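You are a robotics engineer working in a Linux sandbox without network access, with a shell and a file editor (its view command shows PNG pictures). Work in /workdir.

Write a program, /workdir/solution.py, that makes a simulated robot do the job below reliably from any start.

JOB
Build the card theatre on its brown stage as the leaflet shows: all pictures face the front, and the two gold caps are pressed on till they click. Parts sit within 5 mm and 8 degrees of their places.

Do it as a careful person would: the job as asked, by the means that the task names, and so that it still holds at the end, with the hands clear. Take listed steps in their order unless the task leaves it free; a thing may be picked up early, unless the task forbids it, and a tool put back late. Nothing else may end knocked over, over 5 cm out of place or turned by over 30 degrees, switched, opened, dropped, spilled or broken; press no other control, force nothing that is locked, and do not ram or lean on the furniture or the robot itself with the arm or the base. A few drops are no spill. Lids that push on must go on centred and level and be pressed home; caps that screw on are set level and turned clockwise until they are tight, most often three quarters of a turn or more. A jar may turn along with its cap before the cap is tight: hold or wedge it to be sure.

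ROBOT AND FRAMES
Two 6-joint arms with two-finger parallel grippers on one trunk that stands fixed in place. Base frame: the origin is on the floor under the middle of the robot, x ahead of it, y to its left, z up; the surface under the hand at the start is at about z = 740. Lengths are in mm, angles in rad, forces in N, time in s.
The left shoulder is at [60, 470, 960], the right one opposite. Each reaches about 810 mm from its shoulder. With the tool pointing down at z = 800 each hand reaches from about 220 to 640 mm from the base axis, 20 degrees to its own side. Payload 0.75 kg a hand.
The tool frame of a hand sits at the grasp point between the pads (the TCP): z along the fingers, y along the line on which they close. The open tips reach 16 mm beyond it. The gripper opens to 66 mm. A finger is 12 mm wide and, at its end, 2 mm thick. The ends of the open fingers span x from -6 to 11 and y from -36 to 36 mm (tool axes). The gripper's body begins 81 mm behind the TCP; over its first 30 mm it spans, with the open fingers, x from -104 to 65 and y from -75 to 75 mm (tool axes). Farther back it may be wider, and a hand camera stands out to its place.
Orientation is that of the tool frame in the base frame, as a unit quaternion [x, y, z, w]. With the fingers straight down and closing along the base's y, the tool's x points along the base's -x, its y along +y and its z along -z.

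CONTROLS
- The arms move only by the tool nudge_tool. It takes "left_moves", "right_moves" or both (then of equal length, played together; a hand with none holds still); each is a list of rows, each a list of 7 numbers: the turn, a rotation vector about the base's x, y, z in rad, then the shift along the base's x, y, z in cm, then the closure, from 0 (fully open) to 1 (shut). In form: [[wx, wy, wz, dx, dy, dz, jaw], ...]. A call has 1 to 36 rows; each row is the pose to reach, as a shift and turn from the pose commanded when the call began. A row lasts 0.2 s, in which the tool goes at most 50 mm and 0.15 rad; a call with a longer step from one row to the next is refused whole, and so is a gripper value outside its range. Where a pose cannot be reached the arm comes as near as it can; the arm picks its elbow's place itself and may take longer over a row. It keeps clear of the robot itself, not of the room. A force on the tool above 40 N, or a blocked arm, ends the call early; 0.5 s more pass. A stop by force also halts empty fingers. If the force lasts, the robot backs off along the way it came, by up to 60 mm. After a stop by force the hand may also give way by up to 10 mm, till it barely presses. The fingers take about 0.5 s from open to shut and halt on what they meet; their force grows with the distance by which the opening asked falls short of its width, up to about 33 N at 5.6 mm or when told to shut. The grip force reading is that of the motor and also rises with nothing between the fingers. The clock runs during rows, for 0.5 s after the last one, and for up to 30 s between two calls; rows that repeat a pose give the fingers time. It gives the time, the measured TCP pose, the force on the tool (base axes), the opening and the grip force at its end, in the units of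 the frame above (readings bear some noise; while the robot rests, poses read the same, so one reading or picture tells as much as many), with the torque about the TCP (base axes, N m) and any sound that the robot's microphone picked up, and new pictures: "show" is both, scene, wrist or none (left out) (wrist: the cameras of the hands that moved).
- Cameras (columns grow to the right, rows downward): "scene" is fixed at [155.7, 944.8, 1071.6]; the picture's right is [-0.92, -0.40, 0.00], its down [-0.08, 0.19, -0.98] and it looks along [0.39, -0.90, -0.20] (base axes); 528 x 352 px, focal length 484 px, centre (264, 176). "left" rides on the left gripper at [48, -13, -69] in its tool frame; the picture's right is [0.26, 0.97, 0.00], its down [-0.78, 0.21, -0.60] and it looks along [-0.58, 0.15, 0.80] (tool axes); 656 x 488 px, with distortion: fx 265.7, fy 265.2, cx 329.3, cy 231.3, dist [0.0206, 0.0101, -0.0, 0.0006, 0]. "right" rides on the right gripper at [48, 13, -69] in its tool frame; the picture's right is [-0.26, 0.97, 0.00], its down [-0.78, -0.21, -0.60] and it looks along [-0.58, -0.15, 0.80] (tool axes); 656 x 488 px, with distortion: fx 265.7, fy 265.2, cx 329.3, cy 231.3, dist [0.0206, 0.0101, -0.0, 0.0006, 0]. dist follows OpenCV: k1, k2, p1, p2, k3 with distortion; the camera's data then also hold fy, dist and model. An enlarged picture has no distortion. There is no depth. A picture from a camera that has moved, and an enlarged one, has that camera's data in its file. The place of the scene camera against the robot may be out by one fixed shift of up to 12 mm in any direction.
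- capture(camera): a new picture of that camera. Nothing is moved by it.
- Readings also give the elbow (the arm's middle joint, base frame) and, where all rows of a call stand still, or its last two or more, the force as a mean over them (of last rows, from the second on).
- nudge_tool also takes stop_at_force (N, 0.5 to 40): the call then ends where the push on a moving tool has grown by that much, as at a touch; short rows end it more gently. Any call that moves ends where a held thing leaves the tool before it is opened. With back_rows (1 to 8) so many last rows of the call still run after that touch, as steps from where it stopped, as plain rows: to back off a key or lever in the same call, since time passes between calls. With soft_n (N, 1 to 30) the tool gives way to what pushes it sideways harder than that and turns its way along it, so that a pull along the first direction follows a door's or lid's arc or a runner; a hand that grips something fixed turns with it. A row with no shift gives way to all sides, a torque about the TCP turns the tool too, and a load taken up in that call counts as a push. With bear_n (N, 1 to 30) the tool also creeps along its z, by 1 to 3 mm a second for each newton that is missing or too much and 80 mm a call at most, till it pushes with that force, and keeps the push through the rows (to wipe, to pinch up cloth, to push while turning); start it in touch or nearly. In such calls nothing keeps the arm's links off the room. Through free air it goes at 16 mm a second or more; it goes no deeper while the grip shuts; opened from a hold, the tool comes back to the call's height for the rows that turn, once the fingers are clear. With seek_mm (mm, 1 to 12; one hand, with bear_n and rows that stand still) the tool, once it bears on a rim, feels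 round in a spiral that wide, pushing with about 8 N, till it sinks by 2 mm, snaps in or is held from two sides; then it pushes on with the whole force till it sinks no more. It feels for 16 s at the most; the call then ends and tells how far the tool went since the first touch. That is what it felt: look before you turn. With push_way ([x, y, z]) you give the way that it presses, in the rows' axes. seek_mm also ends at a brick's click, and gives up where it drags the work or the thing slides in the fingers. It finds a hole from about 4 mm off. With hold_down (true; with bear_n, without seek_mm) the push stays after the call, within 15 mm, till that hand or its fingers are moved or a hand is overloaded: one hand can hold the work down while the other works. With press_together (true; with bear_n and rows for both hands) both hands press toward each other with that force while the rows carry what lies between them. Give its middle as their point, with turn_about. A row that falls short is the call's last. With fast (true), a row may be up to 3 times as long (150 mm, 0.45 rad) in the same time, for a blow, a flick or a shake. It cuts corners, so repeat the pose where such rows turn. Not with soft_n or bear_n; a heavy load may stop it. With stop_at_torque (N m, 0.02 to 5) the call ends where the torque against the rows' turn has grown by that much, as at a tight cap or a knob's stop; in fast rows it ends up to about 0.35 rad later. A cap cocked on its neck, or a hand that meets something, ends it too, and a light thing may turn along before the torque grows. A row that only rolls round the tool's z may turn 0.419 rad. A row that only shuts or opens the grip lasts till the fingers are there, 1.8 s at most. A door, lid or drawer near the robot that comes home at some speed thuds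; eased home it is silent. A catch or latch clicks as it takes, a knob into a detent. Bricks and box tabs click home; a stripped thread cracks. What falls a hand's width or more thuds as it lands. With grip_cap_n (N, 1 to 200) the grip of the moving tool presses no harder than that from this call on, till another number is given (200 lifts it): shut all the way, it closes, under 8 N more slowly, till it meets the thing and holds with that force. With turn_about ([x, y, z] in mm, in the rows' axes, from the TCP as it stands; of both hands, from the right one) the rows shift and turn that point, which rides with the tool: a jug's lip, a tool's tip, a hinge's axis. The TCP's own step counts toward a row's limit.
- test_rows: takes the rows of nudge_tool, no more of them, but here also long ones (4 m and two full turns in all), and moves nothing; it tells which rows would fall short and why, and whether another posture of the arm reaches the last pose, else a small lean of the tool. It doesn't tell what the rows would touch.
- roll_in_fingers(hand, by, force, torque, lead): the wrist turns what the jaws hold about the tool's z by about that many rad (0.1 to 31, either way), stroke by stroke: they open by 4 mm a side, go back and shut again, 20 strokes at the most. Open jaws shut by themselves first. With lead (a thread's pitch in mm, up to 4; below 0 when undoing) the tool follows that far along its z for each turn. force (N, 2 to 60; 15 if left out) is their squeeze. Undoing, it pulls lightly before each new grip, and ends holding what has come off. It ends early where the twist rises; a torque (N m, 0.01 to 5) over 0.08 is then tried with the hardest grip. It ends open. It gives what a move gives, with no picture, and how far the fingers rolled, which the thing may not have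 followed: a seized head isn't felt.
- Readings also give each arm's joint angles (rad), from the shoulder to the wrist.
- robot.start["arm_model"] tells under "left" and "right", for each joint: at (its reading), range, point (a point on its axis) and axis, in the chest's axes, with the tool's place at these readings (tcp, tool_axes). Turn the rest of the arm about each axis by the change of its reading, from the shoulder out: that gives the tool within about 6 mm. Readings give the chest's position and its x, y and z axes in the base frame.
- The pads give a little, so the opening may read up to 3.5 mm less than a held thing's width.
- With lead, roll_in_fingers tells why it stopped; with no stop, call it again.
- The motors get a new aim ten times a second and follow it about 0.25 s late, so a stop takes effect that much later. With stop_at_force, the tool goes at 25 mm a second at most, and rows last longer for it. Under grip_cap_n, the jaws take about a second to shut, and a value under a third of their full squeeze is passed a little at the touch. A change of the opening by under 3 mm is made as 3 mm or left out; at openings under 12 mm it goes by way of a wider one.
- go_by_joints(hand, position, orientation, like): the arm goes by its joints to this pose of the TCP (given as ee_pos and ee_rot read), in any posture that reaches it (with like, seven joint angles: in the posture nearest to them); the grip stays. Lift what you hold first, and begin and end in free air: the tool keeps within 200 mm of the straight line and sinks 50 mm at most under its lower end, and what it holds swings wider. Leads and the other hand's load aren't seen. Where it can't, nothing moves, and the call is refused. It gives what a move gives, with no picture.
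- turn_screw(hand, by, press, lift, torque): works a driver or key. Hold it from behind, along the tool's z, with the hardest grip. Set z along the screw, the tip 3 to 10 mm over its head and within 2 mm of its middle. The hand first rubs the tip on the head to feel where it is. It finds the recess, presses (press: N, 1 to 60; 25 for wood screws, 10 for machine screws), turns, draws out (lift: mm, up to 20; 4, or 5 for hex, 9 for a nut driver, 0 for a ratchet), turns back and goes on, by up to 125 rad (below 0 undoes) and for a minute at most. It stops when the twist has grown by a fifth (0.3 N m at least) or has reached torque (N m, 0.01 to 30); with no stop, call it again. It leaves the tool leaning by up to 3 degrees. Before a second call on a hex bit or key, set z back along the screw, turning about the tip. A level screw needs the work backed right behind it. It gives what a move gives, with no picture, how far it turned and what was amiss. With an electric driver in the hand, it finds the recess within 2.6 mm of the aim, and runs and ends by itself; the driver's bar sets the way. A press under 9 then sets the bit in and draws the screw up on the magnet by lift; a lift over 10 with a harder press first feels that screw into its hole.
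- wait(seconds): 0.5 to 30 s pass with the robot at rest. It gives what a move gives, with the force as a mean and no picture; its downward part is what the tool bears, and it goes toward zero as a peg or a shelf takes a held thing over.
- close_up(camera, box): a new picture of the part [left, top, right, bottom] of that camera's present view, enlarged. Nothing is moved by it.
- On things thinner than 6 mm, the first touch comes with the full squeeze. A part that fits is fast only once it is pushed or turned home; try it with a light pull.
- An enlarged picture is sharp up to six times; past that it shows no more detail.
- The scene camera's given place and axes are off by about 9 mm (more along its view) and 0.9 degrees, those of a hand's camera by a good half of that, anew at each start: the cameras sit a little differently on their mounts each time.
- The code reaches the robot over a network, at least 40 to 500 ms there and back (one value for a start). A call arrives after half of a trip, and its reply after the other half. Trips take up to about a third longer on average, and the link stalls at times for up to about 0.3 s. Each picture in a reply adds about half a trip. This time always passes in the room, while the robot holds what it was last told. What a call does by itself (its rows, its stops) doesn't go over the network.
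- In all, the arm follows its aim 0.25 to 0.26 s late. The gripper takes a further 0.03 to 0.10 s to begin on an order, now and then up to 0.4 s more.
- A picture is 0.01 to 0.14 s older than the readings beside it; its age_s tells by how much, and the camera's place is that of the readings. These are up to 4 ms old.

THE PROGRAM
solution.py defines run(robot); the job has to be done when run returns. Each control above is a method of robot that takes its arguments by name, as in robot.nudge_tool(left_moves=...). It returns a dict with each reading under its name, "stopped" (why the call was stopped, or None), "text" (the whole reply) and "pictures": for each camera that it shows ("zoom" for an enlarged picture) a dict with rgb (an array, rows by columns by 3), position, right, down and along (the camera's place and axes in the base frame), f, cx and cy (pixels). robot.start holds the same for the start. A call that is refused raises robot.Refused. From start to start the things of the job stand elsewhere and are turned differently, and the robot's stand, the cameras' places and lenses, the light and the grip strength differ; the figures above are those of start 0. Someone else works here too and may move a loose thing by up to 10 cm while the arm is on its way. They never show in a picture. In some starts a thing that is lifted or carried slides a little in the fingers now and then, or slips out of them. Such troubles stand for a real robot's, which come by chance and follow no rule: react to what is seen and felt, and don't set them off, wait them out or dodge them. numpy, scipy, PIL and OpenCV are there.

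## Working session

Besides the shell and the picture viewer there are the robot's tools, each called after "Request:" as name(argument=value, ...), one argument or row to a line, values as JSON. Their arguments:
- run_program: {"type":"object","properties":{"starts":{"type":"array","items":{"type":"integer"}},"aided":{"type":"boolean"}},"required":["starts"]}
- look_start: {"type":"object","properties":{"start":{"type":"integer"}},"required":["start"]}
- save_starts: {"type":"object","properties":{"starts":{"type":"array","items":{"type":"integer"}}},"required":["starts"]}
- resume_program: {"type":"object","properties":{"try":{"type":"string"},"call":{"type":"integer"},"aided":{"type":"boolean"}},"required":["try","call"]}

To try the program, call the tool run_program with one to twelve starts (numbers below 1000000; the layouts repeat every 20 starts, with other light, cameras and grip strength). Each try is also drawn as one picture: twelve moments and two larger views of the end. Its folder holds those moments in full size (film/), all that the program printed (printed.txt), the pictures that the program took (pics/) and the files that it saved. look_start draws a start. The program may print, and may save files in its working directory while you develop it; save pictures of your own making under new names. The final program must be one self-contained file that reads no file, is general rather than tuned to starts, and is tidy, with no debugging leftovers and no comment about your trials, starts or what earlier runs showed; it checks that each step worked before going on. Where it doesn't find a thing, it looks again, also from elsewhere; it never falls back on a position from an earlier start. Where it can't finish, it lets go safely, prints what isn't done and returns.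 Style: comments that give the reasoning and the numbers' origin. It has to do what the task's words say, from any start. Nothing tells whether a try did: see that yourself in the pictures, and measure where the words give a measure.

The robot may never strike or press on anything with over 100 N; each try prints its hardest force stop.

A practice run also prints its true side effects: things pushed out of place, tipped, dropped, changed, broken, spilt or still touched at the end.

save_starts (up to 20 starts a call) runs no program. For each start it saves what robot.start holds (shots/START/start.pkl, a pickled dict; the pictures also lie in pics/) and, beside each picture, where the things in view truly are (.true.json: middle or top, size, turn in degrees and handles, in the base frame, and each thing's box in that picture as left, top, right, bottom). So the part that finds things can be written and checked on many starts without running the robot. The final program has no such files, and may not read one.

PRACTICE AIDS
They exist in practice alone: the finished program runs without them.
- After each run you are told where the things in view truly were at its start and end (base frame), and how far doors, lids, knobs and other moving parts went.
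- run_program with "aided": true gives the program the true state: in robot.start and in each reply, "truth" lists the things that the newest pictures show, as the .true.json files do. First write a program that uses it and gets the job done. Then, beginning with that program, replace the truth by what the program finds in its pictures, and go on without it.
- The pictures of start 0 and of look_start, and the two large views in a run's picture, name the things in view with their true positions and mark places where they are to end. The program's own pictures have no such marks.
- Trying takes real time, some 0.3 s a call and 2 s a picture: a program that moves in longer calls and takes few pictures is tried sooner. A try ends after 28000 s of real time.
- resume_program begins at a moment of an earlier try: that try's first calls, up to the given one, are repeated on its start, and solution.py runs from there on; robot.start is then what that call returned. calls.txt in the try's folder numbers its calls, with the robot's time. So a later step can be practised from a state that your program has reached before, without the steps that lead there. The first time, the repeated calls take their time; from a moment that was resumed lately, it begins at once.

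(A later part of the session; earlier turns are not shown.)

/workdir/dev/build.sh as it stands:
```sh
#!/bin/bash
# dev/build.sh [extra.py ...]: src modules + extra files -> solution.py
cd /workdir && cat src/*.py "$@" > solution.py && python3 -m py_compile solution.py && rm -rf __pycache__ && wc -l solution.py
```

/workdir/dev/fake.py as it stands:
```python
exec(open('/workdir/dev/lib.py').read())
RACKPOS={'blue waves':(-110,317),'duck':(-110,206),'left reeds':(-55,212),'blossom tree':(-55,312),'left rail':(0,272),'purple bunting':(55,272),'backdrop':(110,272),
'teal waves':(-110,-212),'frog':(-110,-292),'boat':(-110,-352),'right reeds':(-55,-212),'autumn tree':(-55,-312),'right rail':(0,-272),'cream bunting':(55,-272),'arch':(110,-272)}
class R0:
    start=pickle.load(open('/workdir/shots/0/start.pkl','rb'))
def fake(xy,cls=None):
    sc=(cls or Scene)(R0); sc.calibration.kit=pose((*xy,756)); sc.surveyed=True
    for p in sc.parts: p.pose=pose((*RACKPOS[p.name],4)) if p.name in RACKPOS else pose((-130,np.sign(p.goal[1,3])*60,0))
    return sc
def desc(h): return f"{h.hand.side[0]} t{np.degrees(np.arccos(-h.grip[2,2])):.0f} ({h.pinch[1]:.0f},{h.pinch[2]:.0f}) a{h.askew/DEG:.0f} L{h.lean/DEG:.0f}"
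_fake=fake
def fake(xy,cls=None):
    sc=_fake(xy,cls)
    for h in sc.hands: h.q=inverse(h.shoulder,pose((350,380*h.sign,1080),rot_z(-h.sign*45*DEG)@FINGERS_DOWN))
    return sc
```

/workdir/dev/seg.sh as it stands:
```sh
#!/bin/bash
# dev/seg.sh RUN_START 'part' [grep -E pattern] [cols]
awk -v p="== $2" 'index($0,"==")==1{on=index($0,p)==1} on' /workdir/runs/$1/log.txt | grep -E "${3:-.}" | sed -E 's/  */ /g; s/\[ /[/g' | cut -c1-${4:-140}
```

View /tmp/a.png

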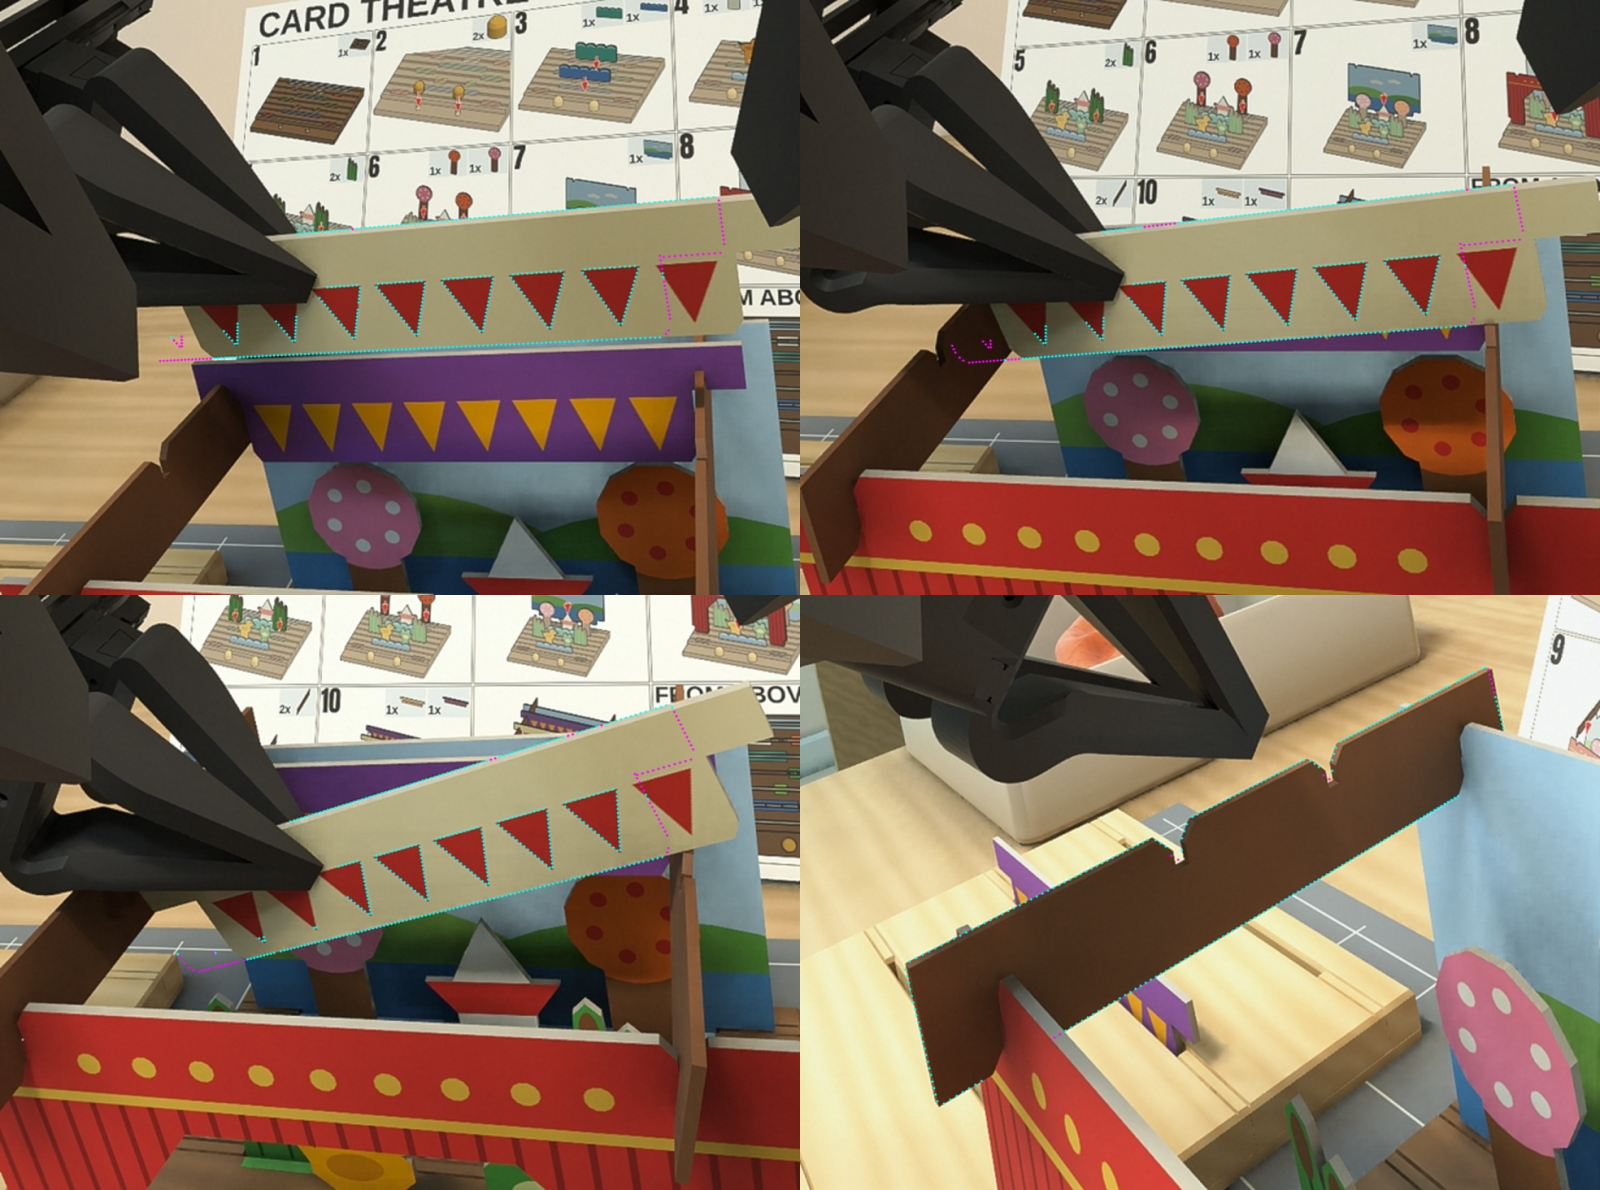

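```bash
cd /workdir && sed -n '/^class Search/,/^def likeness/p' src/30_vision.py | head -150; grep -n "cream" runs/068_start3032/log.txt | head -5; grep -n "cream" runs/068_start3038/log.txt | cut -c1-150 | head -20;  grep -n "cream" runs/068_start3030/log.txt | cut -c1-150 | head
```

```text
class Search:
    """The edges of one body in one view: for each point, how edge-like the picture is across it."""
    PITCH = 0.5

    def __init__(self, view, edges, to_camera, reach):
        self.view = view
        eye = inv(to_camera)[:3, 3]
        sight = unit(eye - edges.point)
        cam = apply(to_camera, edges.point)
        at = view.project(cam)
        keep = (cam[:, 2] > 20) & view.shows(at)
        keep &= ((sight * edges.face).sum(1) >= 0.04 * np.abs(edges.face).max(1))
        keep &= ((sight * edges.hidden).sum(1) <= 0)
        edges, cam, at = edges.pick(keep), cam[keep], at[keep]
        R = to_camera[:3, :3]
        along = view.project(cam + 0.1 * edges.along @ R.T) - at
        inward = view.project(cam + 0.1 * edges.inward @ R.T) - at
        normal = unit(along)[:, ::-1] * [1, -1]
        scale = (normal * inward).sum(1) / 0.1
        normal *= -np.sign(scale)[:, None]
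        # Points that crowd within 3 px tell the same; lines much under a pixel wide flicker.
        key = np.c_[at // 3, np.round(normal * 1.4)].astype(int)
        keep = np.zeros(len(at), bool)
        keep[np.unique(key, axis=0, return_index=True)[1]] = True
        keep &= (edges.width == 0) | (edges.width * np.abs(scale) > 0.55)
        self.edges, self.at, self.normal, scale = edges.pick(keep), at[keep], normal[keep], np.abs(scale[keep])
        self.count = len(self.at)
        self.offsets, self.strength = np.zeros((self.count, 3)), np.zeros((self.count, 3))
        if self.count:
            self._find_peaks(reach, self.edges.width * scale)

    def _find_peaks(self, reach, widths):
        """Keep the three best steps or lines of the right colours across each point."""
        e, pad = self.edges, 14
        steps = np.arange(-int(reach / self.PITCH) - pad, int(reach / self.PITCH) + pad + 1) * self.PITCH
        line = self.at[:, None] + steps[None, :, None] * self.normal[:, None]
        tangent = (self.normal[:, ::-1] * [1, -1])[:, None]
        colours = sum(self.view.sample(line + k * tangent) for k in (-1, 0, 1)) / 3
        slope = ndimage.gaussian_filter1d(colours, 1.6, axis=1, order=1) * 5
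        size = np.linalg.norm(slope, axis=2)
        contrast = unit(np.nan_to_num(e.outer - e.inner))[:, None]
        score = size * np.clip(2.5 * (slope * contrast).sum(2) / (size + 1e-6) - 0.75, 0, 1)
        # Against an unknown background only the hue on the inner side can be tested.
        free = np.isnan(e.outer[:, 0])
        off_hue = np.linalg.norm(unit(colours + 25) - unit(e.inner + 25)[:, None], axis=2)
        inside, outside = np.roll(off_hue, 4, 1), np.roll(off_hue, -4, 1)
        score[free] = size[free]
        trust = np.where(free[:, None], np.exp(-(inside / 0.25) ** 2) * np.clip(1 + 15 * (outside - inside), 0.1, 1), 1)
        bright = ndimage.gaussian_filter1d(-(colours * contrast).sum(2), 1.6, axis=1)
        for lo, hi, k in ((0, 2, 4), (2, 4, 7), (4, 99, 12)):
            some = (widths > lo) & (widths <= hi)
            b = ndimage.gaussian_filter1d(bright[some], k / 5, axis=1)
            left, right = b - np.roll(b, k, 1), b - np.roll(b, -k, 1)
            score[some] = left + right
            trust[some] = np.clip(4 * np.minimum(left, right) / (np.abs(left + right) + 1e-6) - 0.6, 0, 1)
        peak = (score > np.roll(score, 1, 1)) & (score >= np.roll(score, -1, 1)) & self.view.shows(line, 1)
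        peak[:, :pad] = peak[:, -pad:] = False
        merit = np.where(peak, score * trust, 0)
        best = np.argsort(-merit, axis=1)[:, :3].clip(1, len(steps) - 2)
        before, top, after = (np.take_along_axis(score, best + k, 1) for k in (-1, 0, 1))
        fine = np.clip(0.5 * (before - after) / np.minimum(before - 2 * top + after, -1e-6), -1, 1)
        self.offsets = steps[best] + self.PITCH * fine
        # Grain and wood pattern reach a contrast of about 10 grey levels.
        merit = np.maximum(np.take_along_axis(merit, best, 1) - 10, 0)
        self.strength = merit / (merit + 20) * np.sqrt(merit / (merit[:, :1] + 1e-6))

    def misfit(self, to_camera, spread):
        """For each point: the distance in px to its likeliest edge, and how far to trust that."""
        now = ((self.view.project(apply(to_camera, self.edges.point)) - self.at) * self.normal).sum(1)
        gaps = self.offsets - now[:, None]
        weights = self.strength / (1 + (gaps / (2 * spread)) ** 2) ** 2
        best = weights.argmax(1)[:, None]
        return np.take_along_axis(gaps, best, 1)[:, 0], np.take_along_axis(weights, best, 1)[:, 0]

    def slopes(self, camera, body):
        """How each point's offset changes with a step of the body, as moved() takes it."""
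        points = apply(body, self.edges.point)
        cam = apply(inv(camera), points)
        at = self.view.project(cam)
        g = np.stack([((self.view.project(cam + 0.01 * camera[k, :3]) - at) * self.normal).sum(1) / 0.01
                      for k in range(3)], 1)
        return np.c_[g, np.cross(points - body[:3, 3], g)]


class Fit:
    """A body's pose fitted to its edges in some views.

    sights: (view, the camera's pose, edges); guess and firmness: the pose expected and the inverse of its
    covariance; reaches: how far to search in each round, in px of a picture that isn't enlarged.
    expected: the number of points in view; found: those of them that lie on an edge; share: the ratio of both.
    The share is about 0.7 to 1 at the right pose; chance edges bring it to under 0.5.
    """

    def __init__(self, sights, guess, firmness, reaches, start=None):
        self.pose = guess if start is None else start
        for reach in reaches:
            searches = [(Search(view, edges, inv(camera) @ self.pose, reach * max(1, view.f[0] / 400)), camera)
                        for view, camera, edges in sights]
            searches = [(s, camera) for s, camera in searches if s.count]
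            for spread in np.geomspace(reach / 2, max(reach / 8, 0.35), 5):
                self.firmness, pull = firmness.copy(), firmness @ step_between(self.pose, guess)
                for s, camera in searches:
                    px = spread * max(1, s.view.f[0] / 500)
                    gap, weight = s.misfit(inv(camera) @ self.pose, px)
                    # Neighbouring points share their errors, so four of them count as one.
                    J, weight = s.slopes(camera, self.pose), weight / (4 * px ** 2)
                    self.firmness += J.T @ (J * weight[:, None])
                    pull += J.T @ (weight * gap)
                self.pose = moved(self.pose, np.linalg.solve(self.firmness, pull))
        self.expected, self.found = 0, 0
        for s, camera in searches:
            px = max(1, s.view.f[0] / 500)
            gap, weight = s.misfit(inv(camera) @ self.pose, px)
            self.expected += s.count
            self.found += np.count_nonzero((np.abs(gap) < 0.9 * px) & (weight > 0.1))
        self.share = self.found / max(self.expected, 1)

    def worth(self):
        return self.found * self.share ** 2


def colour_features(rgb):
    """In logarithms, a camera's brightness and colour cast are mere offsets."""
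    log = np.log(rgb + 20)
    return np.stack([log[..., 0] - log[..., 1], log[..., 1] - log[..., 2], 0.3 * log.mean(-1)], -1).astype(np.float32)


def likeness(view, features, kits):
33:   stand cream bunting #15 240 0.91 [ 0.2 -0.5 -0.2 -0.1 -3.2  0. ]
34:      rack cream bunting FOUND 0.00 240 0.91 [  55.3 -254.1    4. ] [-0.1 -5.2  0. ]
590:== cream bunting r t32 (-17,24) a0 L22 > l t56 (16,22) a0 L7 c806 t1278 real1585
592:   stand cream bunting #143 243 0.81 [ 3.7  1.   0.7  0.2 -6.8  0.2]
634:SETBACK the cream bunting has shifted in the fingers c873 review < slide_in < build < persist < run < run < <module> < _run_code < _run_module_as_ma
34:   stand cream bunting #15 268 0.98 [ 0.9  0.5  0.8  0.1 -1.1  0. ]
35:      rack cream bunting FOUND 0.00 268 0.98 [  56.  -271.2    5. ] [ 0.1 -3.4  0.1]
530:== cream bunting r t32 (5,23) a0 L0 c722 t1142 real1546
532:   stand cream bunting #124 187 0.88 [  1.4 -36.3  -0.5   0.1  -6.8   0.1]
533:SETBACK the cream bunting stands farther aside than it seemed c726 take < fetch < build < persist < run < run < <module> < _run_code < _run_module
536:== cream bunting r t32 (-10,23) a0 L0 c734 t1162 real1564
538:   stand cream bunting #125 232 0.78 [ 1.2 56.1 -0.9  0.3  1.4  0.4]
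539:SETBACK the cream bunting stands farther aside than it seemed c738 take < fetch < build < persist < run < run < <module> < _run_code < _run_module
542:== cream bunting r t32 (-3,23) a0 L0 c746 t1177 real1581
544:   stand cream bunting #127 281 0.91 [ -2.1 -20.7   0.9  -0.4   7.7  -0.4]
545:SETBACK the cream bunting stands farther aside than it seemed c750 take < fetch < build < persist < run < run < <module> < _run_code < _run_module
548:== cream bunting r t32 (5,23) a0 L0 c758 t1194 real1600
550:   stand cream bunting #129 267 0.82 [-1.6  0.3 -0.5 -0.1 -0.1 -0.1]
578:  BUILT cream bunting #135 533 0.99 [-0.2  2.1 -0.3  0.6  0.7  0.3] c791
33:   stand cream bunting #15 251 0.92 [ 0.8  0.4  0.9  0.  -1.  -0. ]
34:      rack cream bunting FOUND 0.00 251 0.92 [  56.  -253.5    5.1] [ 0.  -3.1 -0. ]
504:== cream bunting r t48 (-22,23) a0 L2 c654 t1030 real1366
506:   stand cream bunting #117 256 0.74 [ -1.1 -18.7  -0.7  -0.1   0.2  -0.2]
507:SETBACK the cream bunting stands farther aside than it seemed c658 take < fetch < build < persist < run < run < <module> < _run_code < _run_module
510:== cream bunting r t48 (-26,26) a0 L2 c666 t1048 real1388
512:   stand cream bunting #118 216 0.84 [ 5.4  6.  -3.   0.3 -5.   0.4]
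540:  BUILT cream bunting #124 629 0.99 [-7.3  0.3 -0.5  0.1  0.7 -0.1] c704
```

```bash
cd /workdir && python3 dev/mv.py 3 640 068_3032:15 068_3032:143 068_3032:144 068_3038:15 068_3038:124 068_3038:125 068_3030:15 068_3030:117 068_3030:118; sed -n '/^def evidence/,$p' src/30_vision.py; ls runs/068_start3032 | head -30; ls runs/068_start3032/pics | wc -l; ls runs/068_start3032/pics | head
```

```text
def evidence(view, edges, poses, blur):
    """For each of many poses of a body: how much of its edges the picture shows within about `blur` mm."""
    edges = edges.pick(slice(None, None, len(edges.point) // 120 + 1))
    reach = np.median(np.linalg.norm(poses[:, :3, 3] - view.place[:3, 3], axis=1))
    image = cv2.GaussianBlur(view.rgb, (0, 0), max(0.4 * blur * view.f[0] / reach, 0.5))
    scores = []
    for to_camera in np.array_split(inv(view.place) @ poses, len(poses) // 3000 + 1):
        at = [view.project((edges.point + s * edges.inward) @ to_camera[:, :3, :3].transpose(0, 2, 1)
                           + to_camera[:, None, :3, 3]) for s in (blur, -blur)]
        inner, outer = (view.sample(a, image) for a in at)
        seen = view.shows(at[0])
        hue = np.exp(-(np.linalg.norm(unit(inner + 25) - unit(edges.inner + 25), axis=2) / 0.16) ** 2)
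        way = (unit(outer - inner) * unit(np.nan_to_num(edges.outer - edges.inner))).sum(2)
        way = np.where(np.isnan(edges.outer[:, 0]), 1, np.clip(2 * way - 0.5, 0, 1))
        score = hue * way * np.tanh(np.linalg.norm(outer - inner, axis=2) / 45) ** 2
        scores.append((score * seen).sum(1) / np.maximum(seen.sum(1), 0.7 * len(edges.point)))
    return np.concatenate(scores)
calls.txt
ck_0029_right_cap.pkl
ck_0067_left_cap.pkl
ck_0115_blue_waves.pkl
ck_0152_teal_waves.pkl
ck_0208_boat.pkl
ck_0262_frog.pkl
ck_0305_duck.pkl
ck_0349_left_reeds.pkl
ck_0392_right_reeds.pkl
ck_0436_autumn_tree.pkl
ck_0480_blossom_tree.pkl
ck_0516_backdrop.pkl
ck_0559_arch.pkl
ck_0608_right_rail.pkl
ck_0686_left_rail.pkl
ck_0721_purple_bunting.pkl
ck_0806_cream_bunting.pkl
film
film.png
log.txt
ov
pics
printed.txt
solution.py
436
000_left.json
000_left.png
000_right.json
000_right.png
000_scene.json
000_scene.png
007_left.json
007_left.png
010_right.json
010_right.png
```

View /tmp/a.png

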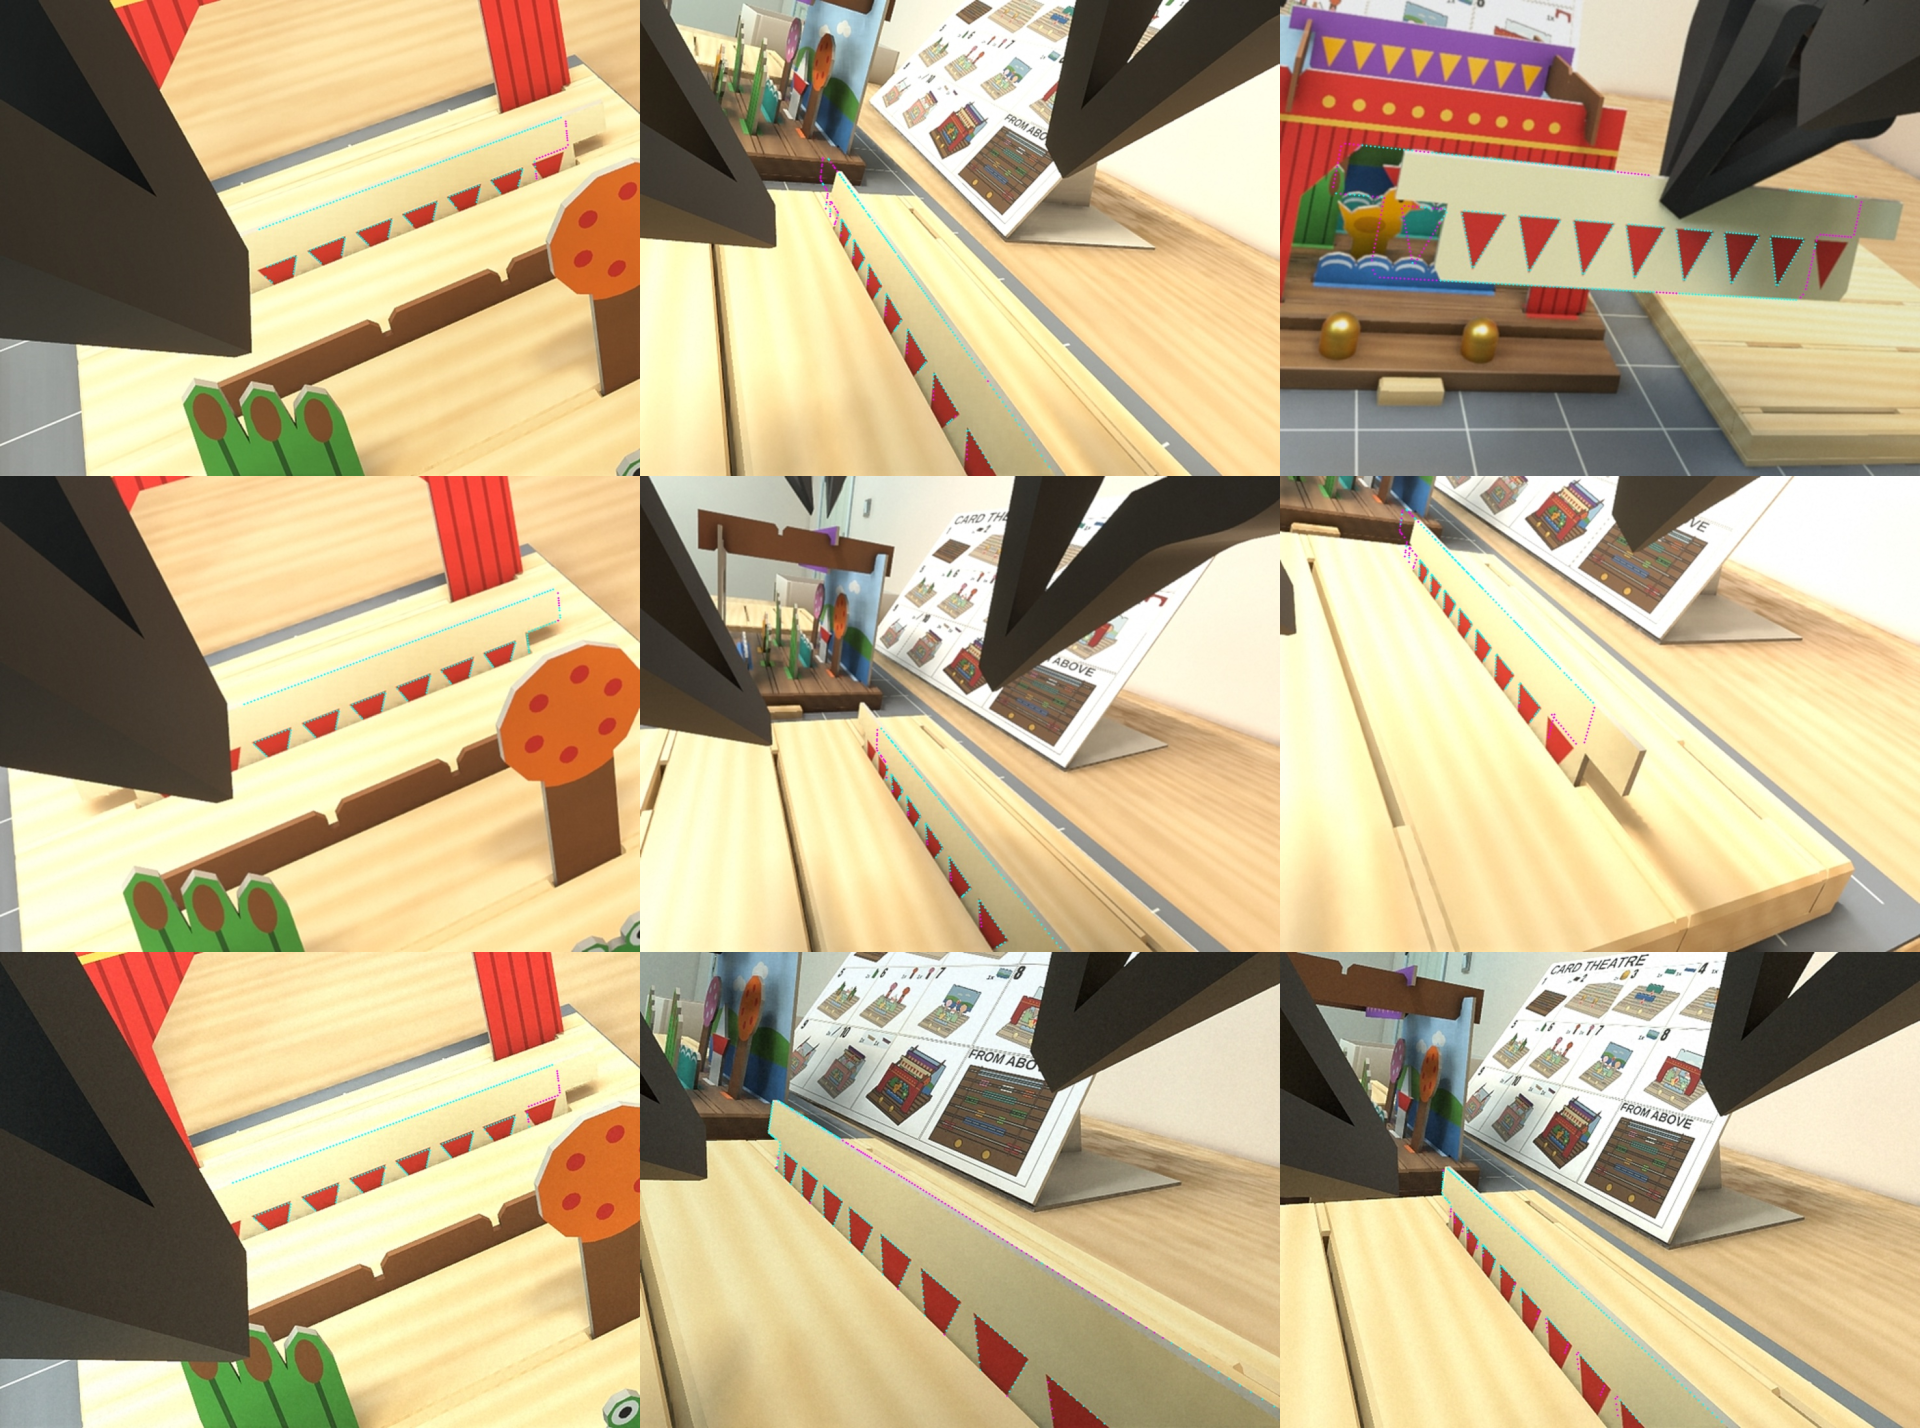

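```bash
cd /workdir && dev/seg.sh 068_start3023 'backdrop' . 170 | head -20; cat dev/w3.py; for r in 064 065 066 067 068; do python3 dev/w3.py $r 10; done 2>&1 | cut -c1-220 | head -70
```

```text
== backdrop l t56 (81,115) a23 L15 c458 t668 real879
 loc l OK f266 n1 366 0.72 [-0.4 -0.8 0.5 0.1 0. -0. ] 
 stand backdrop #86 315 0.84 [0.1 0.8 -0.5 -0.4 -2.4 -0. ]
 jaw l 33.0 [0.2 0.4 -0.5 -0. -0. 0.2] c463 t684 gap 33.1 F [2.8, 0.5, 2.5]
 steer l True 0 [0.4 -1.3 -0.3 0.3 0.1 -0.3] s570 c464 t686 gap 33.1 F [-2.0, 0.0, 2.2]
 steer l True 1 [-0.2 -0.1 -0.5 -0. 0. -0.1] s569 c466 t688 gap 33.1 F [14.1, 2.2, -3.0]
 jaw l 0 [-0.5 -0.1 0.4 -0.2 -0. -0.1] c467 t689 gap 7.9 F [12.4, 2.9, -0.6]
 ^ [-0.3 76.2 121.8] g7.4 s573 [-4 0 -6]
 ^ [1.2 75.3 124. ] g7.7 s573 [16 2 -4]
 ^ [2.3 78.2 127.2] g8.2 s573 [15 3 -4]
 ^ [3.1 79.8 133.4] g8.2 s574 [4 0 -4]
 ^ [3.2 80.7 134.3] g8.2 s574 [8 0 -5]
 !! c473 696.9 stopped in row 2 (left hand): the held thing left the tool; the commanded pose is now the measured one []
 ^ [7.1 90.3 149.1] g0.0 s574 [-4 -2 0]
SETBACK the left arm was stopped c473 move < draw_out < take < fetch < build < persist < run < run < <module> < _run_code < _run
 jaw l 15.0 [-0.2 -0.1 0.2 -0. 0. -0.1] c476 t700 gap 14.9 F [-9.3, -2.5, -1.1]
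 jaw r 66.0 [0.6 0.7 1. 0.2 -0.3 0. ] c480 t703 gap 66.0 F [3.2, 3.3, -0.5]
 loc l OK f266 n1 500 0.80 [-0.3 -0.3 -0.1 0. -0. 0.1] 
 loc r OK f266 n1 421 0.73 [-0.4 0.1 -0.1 -0. 0. -0.1] 
 loc l OK f266 n13 329 0.70 [-0.1 0.1 0.5 -0.1 0.1 0.1] #87
import glob,re,sys,os
lo=int(sys.argv[1]); amin=float(sys.argv[2])
def nums(s): return [float(x) for x in re.findall(r'-?\d+\.?\d*',s)]
rows=[]
for f in sorted(glob.glob('/workdir/runs/*/log.txt')):
    run=os.path.basename(os.path.dirname(f))
    if int(run[:3])<lo or run[:3]=='058': continue
    head=None
    for l in open(f):
        s=l.strip()
        if s.startswith('=='):
            m=re.match(r'== (.*? a(\d+)) L',s); head=m[1] if float(m[2])>=amin else None; ups=[]; g=None
        elif not head: continue
        elif re.match(r'jaw . 0 ',s) and g is None: g=re.search(r'gap (\S+)',s)[1]
        elif s.startswith('^'): ups.append(nums(s)[:3])
        elif s.startswith(('held','SETBACK')) and ups:
            c=re.search(r'chg \[(.*?)\]',s); c=nums(c[1]) if c else None
            jump=[round(a-b) for a,b in zip(ups[-1],ups[-2])] if len(ups)>1 else ''
            rows.append(f"{head:34} {run[:3]}_{run[9:]} g{g} n{len(ups)} {jump} "+(f"slid {c[0]:.0f},{c[2]:.0f} turn {c[4]:.0f}" if c else s[8:40])); head=None
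for r in sorted(rows): print(r)
arch r t16 (-65,119) a27           066_142 g7.7 n4 [4, -7, 12] slid 1,0 turn -1
arch r t16 (-65,119) a27           067_202 g7.0 n4 [4, -3, 10] slid 0,0 turn -1
arch r t16 (-65,120) a27           064_122 g6.5 n3 [7, -4, 17] slid 1,0 turn -1
arch r t40 (-50,118) a22           066_103 g8.8 n7 [12, -23, 10] slid 1,2 turn 2
arch r t40 (-50,118) a22           067_203 g8.2 n5 [10, -11, 11] slid 0,1 turn 1
arch r t40 (-54,123) a22           064_103 g7.3 n3 [6, -8, 11] the right arm was stopped c540 m
arch r t40 (-54,123) a24           064_104 g7.8 n8 [10, -18, 15] slid 1,-0 turn 1
arch r t56 (-81,115) a21           066_112 g7.1 n7 [7, -18, 10] slid 11,5 turn 1
arch r t56 (-81,115) a21           067_212 g7.3 n9 [10, -22, 8] slid 1,1 turn 1
arch r t56 (-81,115) a21           068_3032 g7.5 n7 [11, -20, 15] slid 1,2 turn 5
arch r t56 (-81,115) a22           067_204 g7.6 n6 [6, -21, 11] slid 1,0 turn 6
arch r t56 (-81,115) a22           068_3024 g8.2 n8 [7, -13, 12] slid 0,2 turn 1
backdrop l t24 (10,119) a31        066_142 g10.5 n6 [7, 10, 14] slid 0,4 turn 0
backdrop l t24 (10,119) a31        067_202 g9.6 n5 [13, 15, 17] slid 0,2 turn 1
backdrop l t24 (32,124) a30        064_122 g6.8 n6 [8, 11, 15] slid -1,1 turn 1
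backdrop l t48 (88,122) a23        064_103 g5.7 n4 [4, 11, 7] slid 0,3 turn 3
backdrop l t56 (81,115) a23        066_103 g8.2 n7 [7, 19, 12] slid -0,3 turn 4
backdrop l t56 (81,115) a23        067_203 g8.0 n6 [4, 12, 10] slid -1,4 turn 3
backdrop l t56 (81,115) a23        068_3023 g7.9 n6 [4, 10, 15] the left arm was stopped c473 mo
backdrop l t56 (85,118) a22        067_204 g6.2 n8 [5, 13, 8] slid 0,3 turn 3
backdrop l t56 (85,118) a22        068_3024 g6.2 n7 [3, 6, 8] slid -1,6 turn 4
backdrop l t56 (86,118) a22        064_104 g6.2 n6 [4, 16, 13] slid -0,2 turn 3
backdrop l t56 (89,120) a25        066_112 g6.5 n7 [3, 11, 8] slid -0,2 turn 1
backdrop l t56 (89,120) a25        067_212 g5.9 n5 [4, 11, 8] slid -2,3 turn 0
backdrop l t56 (89,120) a25        068_3032 g6.5 n8 [4, 12, 9] slid 0,1 turn 1
arch r t16 (-65,119) a27           066_142 g7.7 n4 [4, -7, 12] slid 1,0 turn -1
arch r t16 (-65,119) a27           067_202 g7.0 n4 [4, -3, 10] slid 0,0 turn -1
arch r t40 (-50,118) a22           066_103 g8.8 n7 [12, -23, 10] slid 1,2 turn 2
arch r t40 (-50,118) a22           067_203 g8.2 n5 [10, -11, 11] slid 0,1 turn 1
arch r t56 (-81,115) a21           066_112 g7.1 n7 [7, -18, 10] slid 11,5 turn 1
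arch r t56 (-81,115) a21           067_212 g7.3 n9 [10, -22, 8] slid 1,1 turn 1
arch r t56 (-81,115) a21           068_3032 g7.5 n7 [11, -20, 15] slid 1,2 turn 5
arch r t56 (-81,115) a22           067_204 g7.6 n6 [6, -21, 11] slid 1,0 turn 6
arch r t56 (-81,115) a22           068_3024 g8.2 n8 [7, -13, 12] slid 0,2 turn 1
backdrop l t24 (10,119) a31        066_142 g10.5 n6 [7, 10, 14] slid 0,4 turn 0
backdrop l t24 (10,119) a31        067_202 g9.6 n5 [13, 15, 17] slid 0,2 turn 1
backdrop l t56 (81,115) a23        066_103 g8.2 n7 [7, 19, 12] slid -0,3 turn 4
backdrop l t56 (81,115) a23        067_203 g8.0 n6 [4, 12, 10] slid -1,4 turn 3
backdrop l t56 (81,115) a23        068_3023 g7.9 n6 [4, 10, 15] the left arm was stopped c473 mo
backdrop l t56 (85,118) a22        067_204 g6.2 n8 [5, 13, 8] slid 0,3 turn 3
backdrop l t56 (85,118) a22        068_3024 g6.2 n7 [3, 6, 8] slid -1,6 turn 4
backdrop l t56 (89,120) a25        066_112 g6.5 n7 [3, 11, 8] slid -0,2 turn 1
backdrop l t56 (89,120) a25        067_212 g5.9 n5 [4, 11, 8] slid -2,3 turn 0
backdrop l t56 (89,120) a25        068_3032 g6.5 n8 [4, 12, 9] slid 0,1 turn 1
arch r t16 (-65,119) a27           066_142 g7.7 n4 [4, -7, 12] slid 1,0 turn -1
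arch r t16 (-65,119) a27           067_202 g7.0 n4 [4, -3, 10] slid 0,0 turn -1
arch r t40 (-50,118) a22           066_103 g8.8 n7 [12, -23, 10] slid 1,2 turn 2
arch r t40 (-50,118) a22           067_203 g8.2 n5 [10, -11, 11] slid 0,1 turn 1
arch r t56 (-81,115) a21           066_112 g7.1 n7 [7, -18, 10] slid 11,5 turn 1
arch r t56 (-81,115) a21           067_212 g7.3 n9 [10, -22, 8] slid 1,1 turn 1
arch r t56 (-81,115) a21           068_3032 g7.5 n7 [11, -20, 15] slid 1,2 turn 5
arch r t56 (-81,115) a22           067_204 g7.6 n6 [6, -21, 11] slid 1,0 turn 6
arch r t56 (-81,115) a22           068_3024 g8.2 n8 [7, -13, 12] slid 0,2 turn 1
backdrop l t24 (10,119) a31        066_142 g10.5 n6 [7, 10, 14] slid 0,4 turn 0
backdrop l t24 (10,119) a31        067_202 g9.6 n5 [13, 15, 17] slid 0,2 turn 1
backdrop l t56 (81,115) a23        066_103 g8.2 n7 [7, 19, 12] slid -0,3 turn 4
backdrop l t56 (81,115) a23        067_203 g8.0 n6 [4, 12, 10] slid -1,4 turn 3
backdrop l t56 (81,115) a23        068_3023 g7.9 n6 [4, 10, 15] the left arm was stopped c473 mo
backdrop l t56 (85,118) a22        067_204 g6.2 n8 [5, 13, 8] slid 0,3 turn 3
backdrop l t56 (85,118) a22        068_3024 g6.2 n7 [3, 6, 8] slid -1,6 turn 4
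backdrop l t56 (89,120) a25        066_112 g6.5 n7 [3, 11, 8] slid -0,2 turn 1
backdrop l t56 (89,120) a25        067_212 g5.9 n5 [4, 11, 8] slid -2,3 turn 0
backdrop l t56 (89,120) a25        068_3032 g6.5 n8 [4, 12, 9] slid 0,1 turn 1
arch r t16 (-65,119) a27           067_202 g7.0 n4 [4, -3, 10] slid 0,0 turn -1
arch r t40 (-50,118) a22           067_203 g8.2 n5 [10, -11, 11] slid 0,1 turn 1
arch r t56 (-81,115) a21           067_212 g7.3 n9 [10, -22, 8] slid 1,1 turn 1
arch r t56 (-81,115) a21           068_3032 g7.5 n7 [11, -20, 15] slid 1,2 turn 5
arch r t56 (-81,115) a22           067_204 g7.6 n6 [6, -21, 11] slid 1,0 turn 6
arch r t56 (-81,115) a22           068_3024 g8.2 n8 [7, -13, 12] slid 0,2 turn 1
backdrop l t24 (10,119) a31        067_202 g9.6 n5 [13, 15, 17] slid 0,2 turn 1
```

```bash
cd /workdir && dev/seg.sh 068_start3022 'teal' . 170 | grep -v " loc " | tail -32; cat dev/e24.py
```

```text
 > go_str [-8. -12.5 27.5] g31.0 [5 3 -4] 
 BUILT teal waves #42 91 0.40 [-0.2 0.4 12.7 -0. 5.5 0. ] c192
 jaw l 66.0 [0.6 0.2 0.3 0.2 -0.3 -0. ] c195 t269 gap 66.0 F [-5.7, 7.4, 2.9]
 stage [(np.int64(134), np.float64(0.6)), (np.int64(541), np.float64(0.88))] [1.04, 0.82, 0.13]
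 BUILT teal waves #43 162 0.96 [-0.8 2.3 11. 1.1 -24. 0.3] c199
 jaw l 66.0 [-0.4 -0.9 0.3 -0.3 0.2 0. ] c202 t275 gap 66.0 F [-11.4, 9.8, 2.1]
 stage [(np.int64(114), np.float64(0.19)), (np.int64(99), np.float64(0.17))] [0.29, -1.8, 2.4]
 BUILT teal waves #44 163 0.94 [-0.2 2.3 11.5 1. -25.5 0.2] c206
SETBACK the teal waves isn't in its place c206 check < build < persist < run < run < <module> < _run_code < _run_module_as_main
 jaw l 66.0 [0. 0. 0.1 -0. 0. 0. ] c209 t282 gap 66.0 F [-3.4, 4.3, -0.5]
 jaw r 31.0 [0.3 0.1 -0. 0. -0.1 0. ] c213 t285 gap 31.0 F [1.7, 1.3, 0.6]
== teal waves r t40 (-27,23) a0 L21 c214 t286 real403
 stand teal waves #45 164 0.94 [0.5 0.2 0. 0. -0.3 -0. ]
 jaw r 15.0 [-0.5 1. 0.2 0. 0.1 0.2] c219 t295 gap 15.2 F [-5.2, -1.8, 2.8]
 steer r True 0 [0.9 -0.9 1.3 0. -0.1 -0.1] s574 c220 t297 gap 15.2 F [-12.8, -6.1, 2.0]
SETBACK something is in the right hand's way c221 settle_at < reach_down < take < fetch < build < persist < run < run < <module> < _run_code
 jaw l 66.0 [0.1 -0.1 0.2 -0. -0. 0. ] c224 t302 gap 66.0 F [-6.4, 4.5, -1.1]
 jaw r 15.2 [0.3 0. 0.2 0. -0.1 -0.1] c228 t306 gap 15.2 F [4.5, 1.7, -1.4]
== teal waves r t40 (-27,23) a0 L21 c229 t307 real428
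 stand teal waves #46 69 0.41 [-0.1 -1.6 -6.2 -0.6 25.5 0.3]
SETBACK the teal waves is no longer where it was c234 take < fetch < build < persist < run < run < <module> < _run_code < _run_module_as_main
 jaw l 66.0 [0.1 -0.1 -0. -0. -0. -0. ] c237 t321 gap 66.0 F [0.7, -0.5, -0.9]
 jaw r 66.0 [0.1 -0. 0.1 0. -0. -0. ] c241 t325 gap 66.0 F [0.0, 0.4, -1.0]
SETBACK the teal waves isn't to be seen c284 find < build < persist < run < run < <module> < _run_code < _run_module_as_main
 jaw l 66.0 [-0.7 -0. -0.2 -0. 0.2 0. ] c287 t376 gap 66.0 F [-1.0, 0.4, -1.3]
 jaw r 66.0 [0.6 -0. 0.4 -0. -0.2 0. ] c291 t380 gap 66.0 F [-0.5, 0.8, -0.9]
SETBACK the teal waves isn't to be seen c334 find < build < persist < run < run < <module> < _run_code < _run_module_as_main
 jaw l 66.0 [-0.4 -0.1 -0. -0.1 0.1 0. ] c337 t427 gap 66.0 F [-0.9, -0.9, -1.1]
 jaw r 66.0 [0.1 0. 0.1 0. -0.1 0. ] c341 t431 gap 66.0 F [3.8, 0.4, 0.3]
SETBACK the teal waves isn't to be seen c384 find < build < persist < run < run < <module> < _run_code < _run_module_as_main
 jaw l 66.0 [-0.4 -0.1 -0.1 -0.1 0.1 0. ] c387 t478 gap 66.0 F [0.6, 0.0, -0.3]
 jaw r 66.0 [0.1 -0. 0.1 0. -0. -0. ] c391 t482 gap 66.0 F [-4.0, 0.4, -2.0]
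# bench: take the walls with given grips and put them back
def G(sign,t,y,z):
    R = rot(-sign * t*DEG * EX) @ rot_z(-sign * 90 * DEG) @ FINGERS_DOWN
    return pose(np.array([0,sign*y,z]) - R @ PINCH, R)
def run(robot):
    job=Job(Spy(robot)); job.find_kit(); job.persist(job.find_cards)
    GR=[(32,55,122),(48,87,120),(16,45,122),(32,88,121)]
    k=int(abs(robot.start['left_ee_pos'][0]*10))%4; GR=GR[k:]+GR[:k]
    for p in job.parts[11:13]:
        hand=next(h for h in job.hands if h.sign*p.pose[1,3]>0); home=pose(p.pose[:3,3]-1.2*EZ); p.leeway=(10,8,4)
        try:
            for g in GR:
                p.goal=home; p.on_stage=inv(job.stage)@home; p.built=False
                h=Hold(job,hand,p,G(hand.sign,*g)); log('==',p.name,desc(h),f'c{_CALLS[0]} t{_NOW[0]:.0f} real{time.time()-_T0:.0f}')
                job.take(h); job.slide_in(job.carry(hand)); job.check(p,hand.other)
        except Exception:
            log(traceback.format_exc()[-400:]); job.recover()
            if hand.load: hand.open_to(30); hand.load=None
            p.pose=None
        p.built=False
        for h in job.hands: job.stand_aside(h)
```

```bash
cd /workdir && sed -i "s/ or run\[:3\]=='058'//" dev/w3.py && python3 dev/w3.py 50 10 | grep -v " 06[4-8]_" | cut -c1-120 | head -70; cat dev/p4.py; dev/build.sh; python3 dev/p4.py '(600,35)' 11 12;  python3 dev/p4.py '(600,35)' 12 12
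```

```text
arch r t16 (-45,119) a23           062_72 g5.9 n3 [4, -4, 9] slid 1,-1 turn -1
arch r t16 (-45,122) a28           063_82 g7.0 n9 [4, -6, 13] there is no view of the arch c13
arch r t16 (-45,122) a28           063_83 g7.1 n4 [5, -10, 10] slid 1,-0 turn -0
arch r t16 (-45,122) a29           063_72 g7.0 n3 [4, -8, 6] slid 1,-1 turn -2
arch r t24 (-25,119) a21           062_83 g6.3 n9 [-2, 0, 12] slid 1,-0 turn -1
arch r t32 (-3,128) a11            059_71 g3.1 n2 [2, 1, 9] slid 0,0 turn 0
arch r t32 (-55,119) a17           062_83 g4.9 n9 [-3, 6, 9] the right arm was stopped c260 m
arch r t32 (-55,119) a19           062_72 g5.9 n3 [-2, -3, 4] slid 0,-0 turn -1
arch r t32 (-55,119) a20           062_62 g6.6 n13 [0, 0, 0] the arch sticks in the rack c160
arch r t32 (-55,122) a25           063_72 g7.0 n5 [5, -9, 11] slid 2,-2 turn 0
arch r t32 (-55,122) a26           063_62 g8.4 n6 [6, -13, 11] there is no view of the arch c11
arch r t32 (-64,125) a24           059_102 g5.8 n4 [2, -1, 4] slid 0,-0 turn 1
arch r t32 (-64,125) a24           059_82 g5.5 n5 [3, 0, 12] slid -0,2 turn 5
arch r t40 (-50,119) a16           062_83 g5.0 n1  slid 1,-1 turn 0
arch r t40 (-50,119) a20           062_82 g7.0 n13 [-1, 0, 0] the arch sticks in the rack c127
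arch r t48 (-87,120) a22           063_72 g6.3 n4 [9, -11, 19] slid 1,-1 turn 0
arch r t56 (-86,126) a16           059_63 g4.2 n3 [1, -1, 10] slid -1,0 turn -1
arch r t56 (-86,126) a16           059_83 g4.1 n3 [-2, 0, 4] the right arm was stopped c550 m
arch r t56 (-86,126) a16           061_83 g4.2 n3 [3, 0, 5] the right arm was stopped c550 m
arch r t56 (-86,126) a18           059_64 g4.8 n2 [1, -1, 8] slid 0,-1 turn 1
arch r t64 (-28,128) a17           053_44 g7.8 n7 [3, -2, 9] slid 1,0 turn 0
arch r t64 (-28,128) a17           053_52 g4.4 n9 [14, -27, 15] the right arm was stopped c575 m
arch r t64 (-28,128) a21           053_62 g11.4 n8 [3, -11, 10] slid 7,4 turn -0
arch r t64 (-90,125) a17           059_72 g4.4 n5 [1, 0, 9] slid -1,1 turn 2
backdrop l t16 (45,119) a25        062_62 g6.0 n3 [4, 2, 14] slid -0,0 turn -0
backdrop l t16 (45,122) a27        063_83 g6.2 n5 [4, 10, 12] slid -0,1 turn -0
backdrop l t16 (45,122) a31        063_82 g7.8 n2 [9, 5, 12] slid 1,-0 turn 0
backdrop l t24 (25,119) a19        062_83 g5.3 n13 [0, 0, 0] the backdrop sticks in the rack 
backdrop l t32 (55,119) a19        062_62 g6.3 n2 [6, 4, 7] slid 4,-2 turn 0
backdrop l t32 (55,119) a19        062_72 g5.5 n5 [5, 4, 9] there is no view of the backdrop
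backdrop l t32 (55,122) a25        063_62 g6.3 n3 [7, 6, 11] slid 4,-2 turn 0
backdrop l t32 (55,122) a26        063_72 g7.8 n5 [4, 5, 10] there is no view of the backdrop
backdrop l t40 (50,119) a18        062_82 g6.5 n8 [2, 3, 8] slid 4,-2 turn 0
backdrop l t40 (50,119) a18        062_83 g5.6 n2 [4, 0, 12] slid -2,1 turn 0
backdrop l t48 (88,122) a17        059_102 g4.1 n2 [6, 0, 14] slid 0,2 turn 0
backdrop l t48 (88,122) a17        059_82 g3.9 n10 [2, 1, 11] slid 8,10 turn 6
backdrop l t48 (88,122) a20        059_83 g4.6 n2 [4, 0, 11] slid -0,3 turn 2
backdrop l t56 (86,126) a17        053_44 g3.9 n4 [2, 8, 9] slid -4,2 turn 3
backdrop l t56 (86,126) a17        059_64 g4.5 n1  slid 1,1 turn 4
backdrop l t56 (90,128) a20        053_52 g4.4 n7 [0, 2, 4] slid 2,0 turn 6
backdrop l t56 (90,128) a21        059_72 g4.4 n11 [0, 2, 7] slid 2,5 turn 13
backdrop l t64 (28,128) a16        053_62 g3.9 n3 [5, 3, 16] slid 2,1 turn 3
backdrop l t64 (90,125) a16        059_63 g3.8 n3 [2, 0, 8] slid 2,2 turn 2
exec(open('/workdir/dev/fake.py').read())
def desc(h): return f"{h.hand.side[0]}t{np.degrees(np.arccos(-h.grip[2,2])):.0f}({h.pinch[1]:.0f},{h.pinch[2]:.0f})"+(f"d{h.part.spare(h.pinch)}" if isinstance(h.part,Card) else "")
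sc=fake(eval(sys.argv[1]),Job); k=int(sys.argv[2])
for i,p in enumerate(sc.parts[:k]):
    p.pose=p.goal; p.built=True
part=sc.parts[k]
part.free_lean=sc.free_lean(part)
hs=[Hold(sc,hand,part,*g) for hand in sc.hands for g in part.grips(hand.sign)]
import itertools
for c,h in itertools.islice(by_cost(hs,Hold.cost_of_both),int(sys.argv[3]) if len(sys.argv)>3 else 14):
    print(f"{c:.2f}",desc(h),f"own {h.cost:.2f} take {h.cost_to_take(True):.2f}/{h.cost_to_take():.2f} place {h.cost_to_place(True):.2f}/{h.cost_to_place():.2f} a{h.askew/DEG:.0f} L{h.lean/DEG:.0f}")
2201 solution.py
12.71 lt56(89,120)d14 own 3.08 take 5.42/5.42 place 4.21/4.21 a24 L15
12.81 lt56(85,118)d18 own 2.37 take 5.66/5.66 place 4.78/4.78 a24 L15
13.78 lt56(85,111)d17 own 2.45 take 6.00/6.00 place 5.32/5.32 a24 L15
13.81 lt56(89,113)d13 own 3.28 take 5.78/5.78 place 4.74/4.74 a24 L15
13.84 lt48(90,124)d11 own 4.01 take 5.06/5.06 place 4.78/4.78 a24 L15
14.42 lt64(88,117)d14 own 3.11 take 6.49/6.49 place 4.83/4.83 a25 L15
14.55 lt56(89,106)d13 own 3.28 take 5.96/5.96 place 5.31/5.31 a24 L15
14.64 lt64(88,124)d12 own 3.55 take 6.88/6.88 place 4.22/4.22 a25 L15
14.77 lt48(90,117)d12 own 3.75 take 5.86/5.86 place 5.16/5.16 a24 L15
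14.85 lt48(87,122)d14 own 2.87 take 6.65/6.65 place 5.32/5.32 a24 L15
15.19 lt56(91,122)d11 own 4.08 take 7.31/7.31 place 3.79/3.79 a24 L15
15.85 lt64(91,118)d11 own 4.12 take 7.32/7.32 place 4.41/4.41 a25 L15
7.67 rt56(-81,115)d20 own 2.21 take 5.44/5.44 place 0.02/0.02 a22 L0
7.74 rt56(-85,118)d18 own 2.37 take 5.36/5.36 place 0.01/0.01 a22 L0
7.78 rt56(-76,112)d20 own 2.08 take 5.67/5.67 place 0.03/0.03 a22 L0
7.79 rt32(-84,111)d19 own 2.17 take 5.13/5.13 place 0.49/0.49 a24 L3
7.80 rt48(-79,114)d18 own 2.17 take 5.49/5.49 place 0.14/0.14 a23 L0
7.83 rt32(-87,116)d16 own 2.48 take 4.87/4.87 place 0.47/0.47 a25 L3
7.86 rt40(-85,113)d17 own 2.37 take 5.15/5.15 place 0.34/0.34 a23 L0
7.91 rt48(-84,111)d19 own 2.24 take 5.56/5.56 place 0.10/0.10 a22 L0
7.96 rt40(-78,113)d18 own 2.10 take 5.43/5.43 place 0.43/0.43 a23 L0
7.98 rt40(-82,109)d20 own 2.13 take 5.48/5.48 place 0.37/0.37 a23 L0
8.04 rt48(-40,120)d16 own 1.39 take 6.24/6.24 place 0.42/0.42 a23 L2
8.08 rt48(-72,116)d19 own 1.95 take 5.94/5.94 place 0.20/0.20 a23 L0
```

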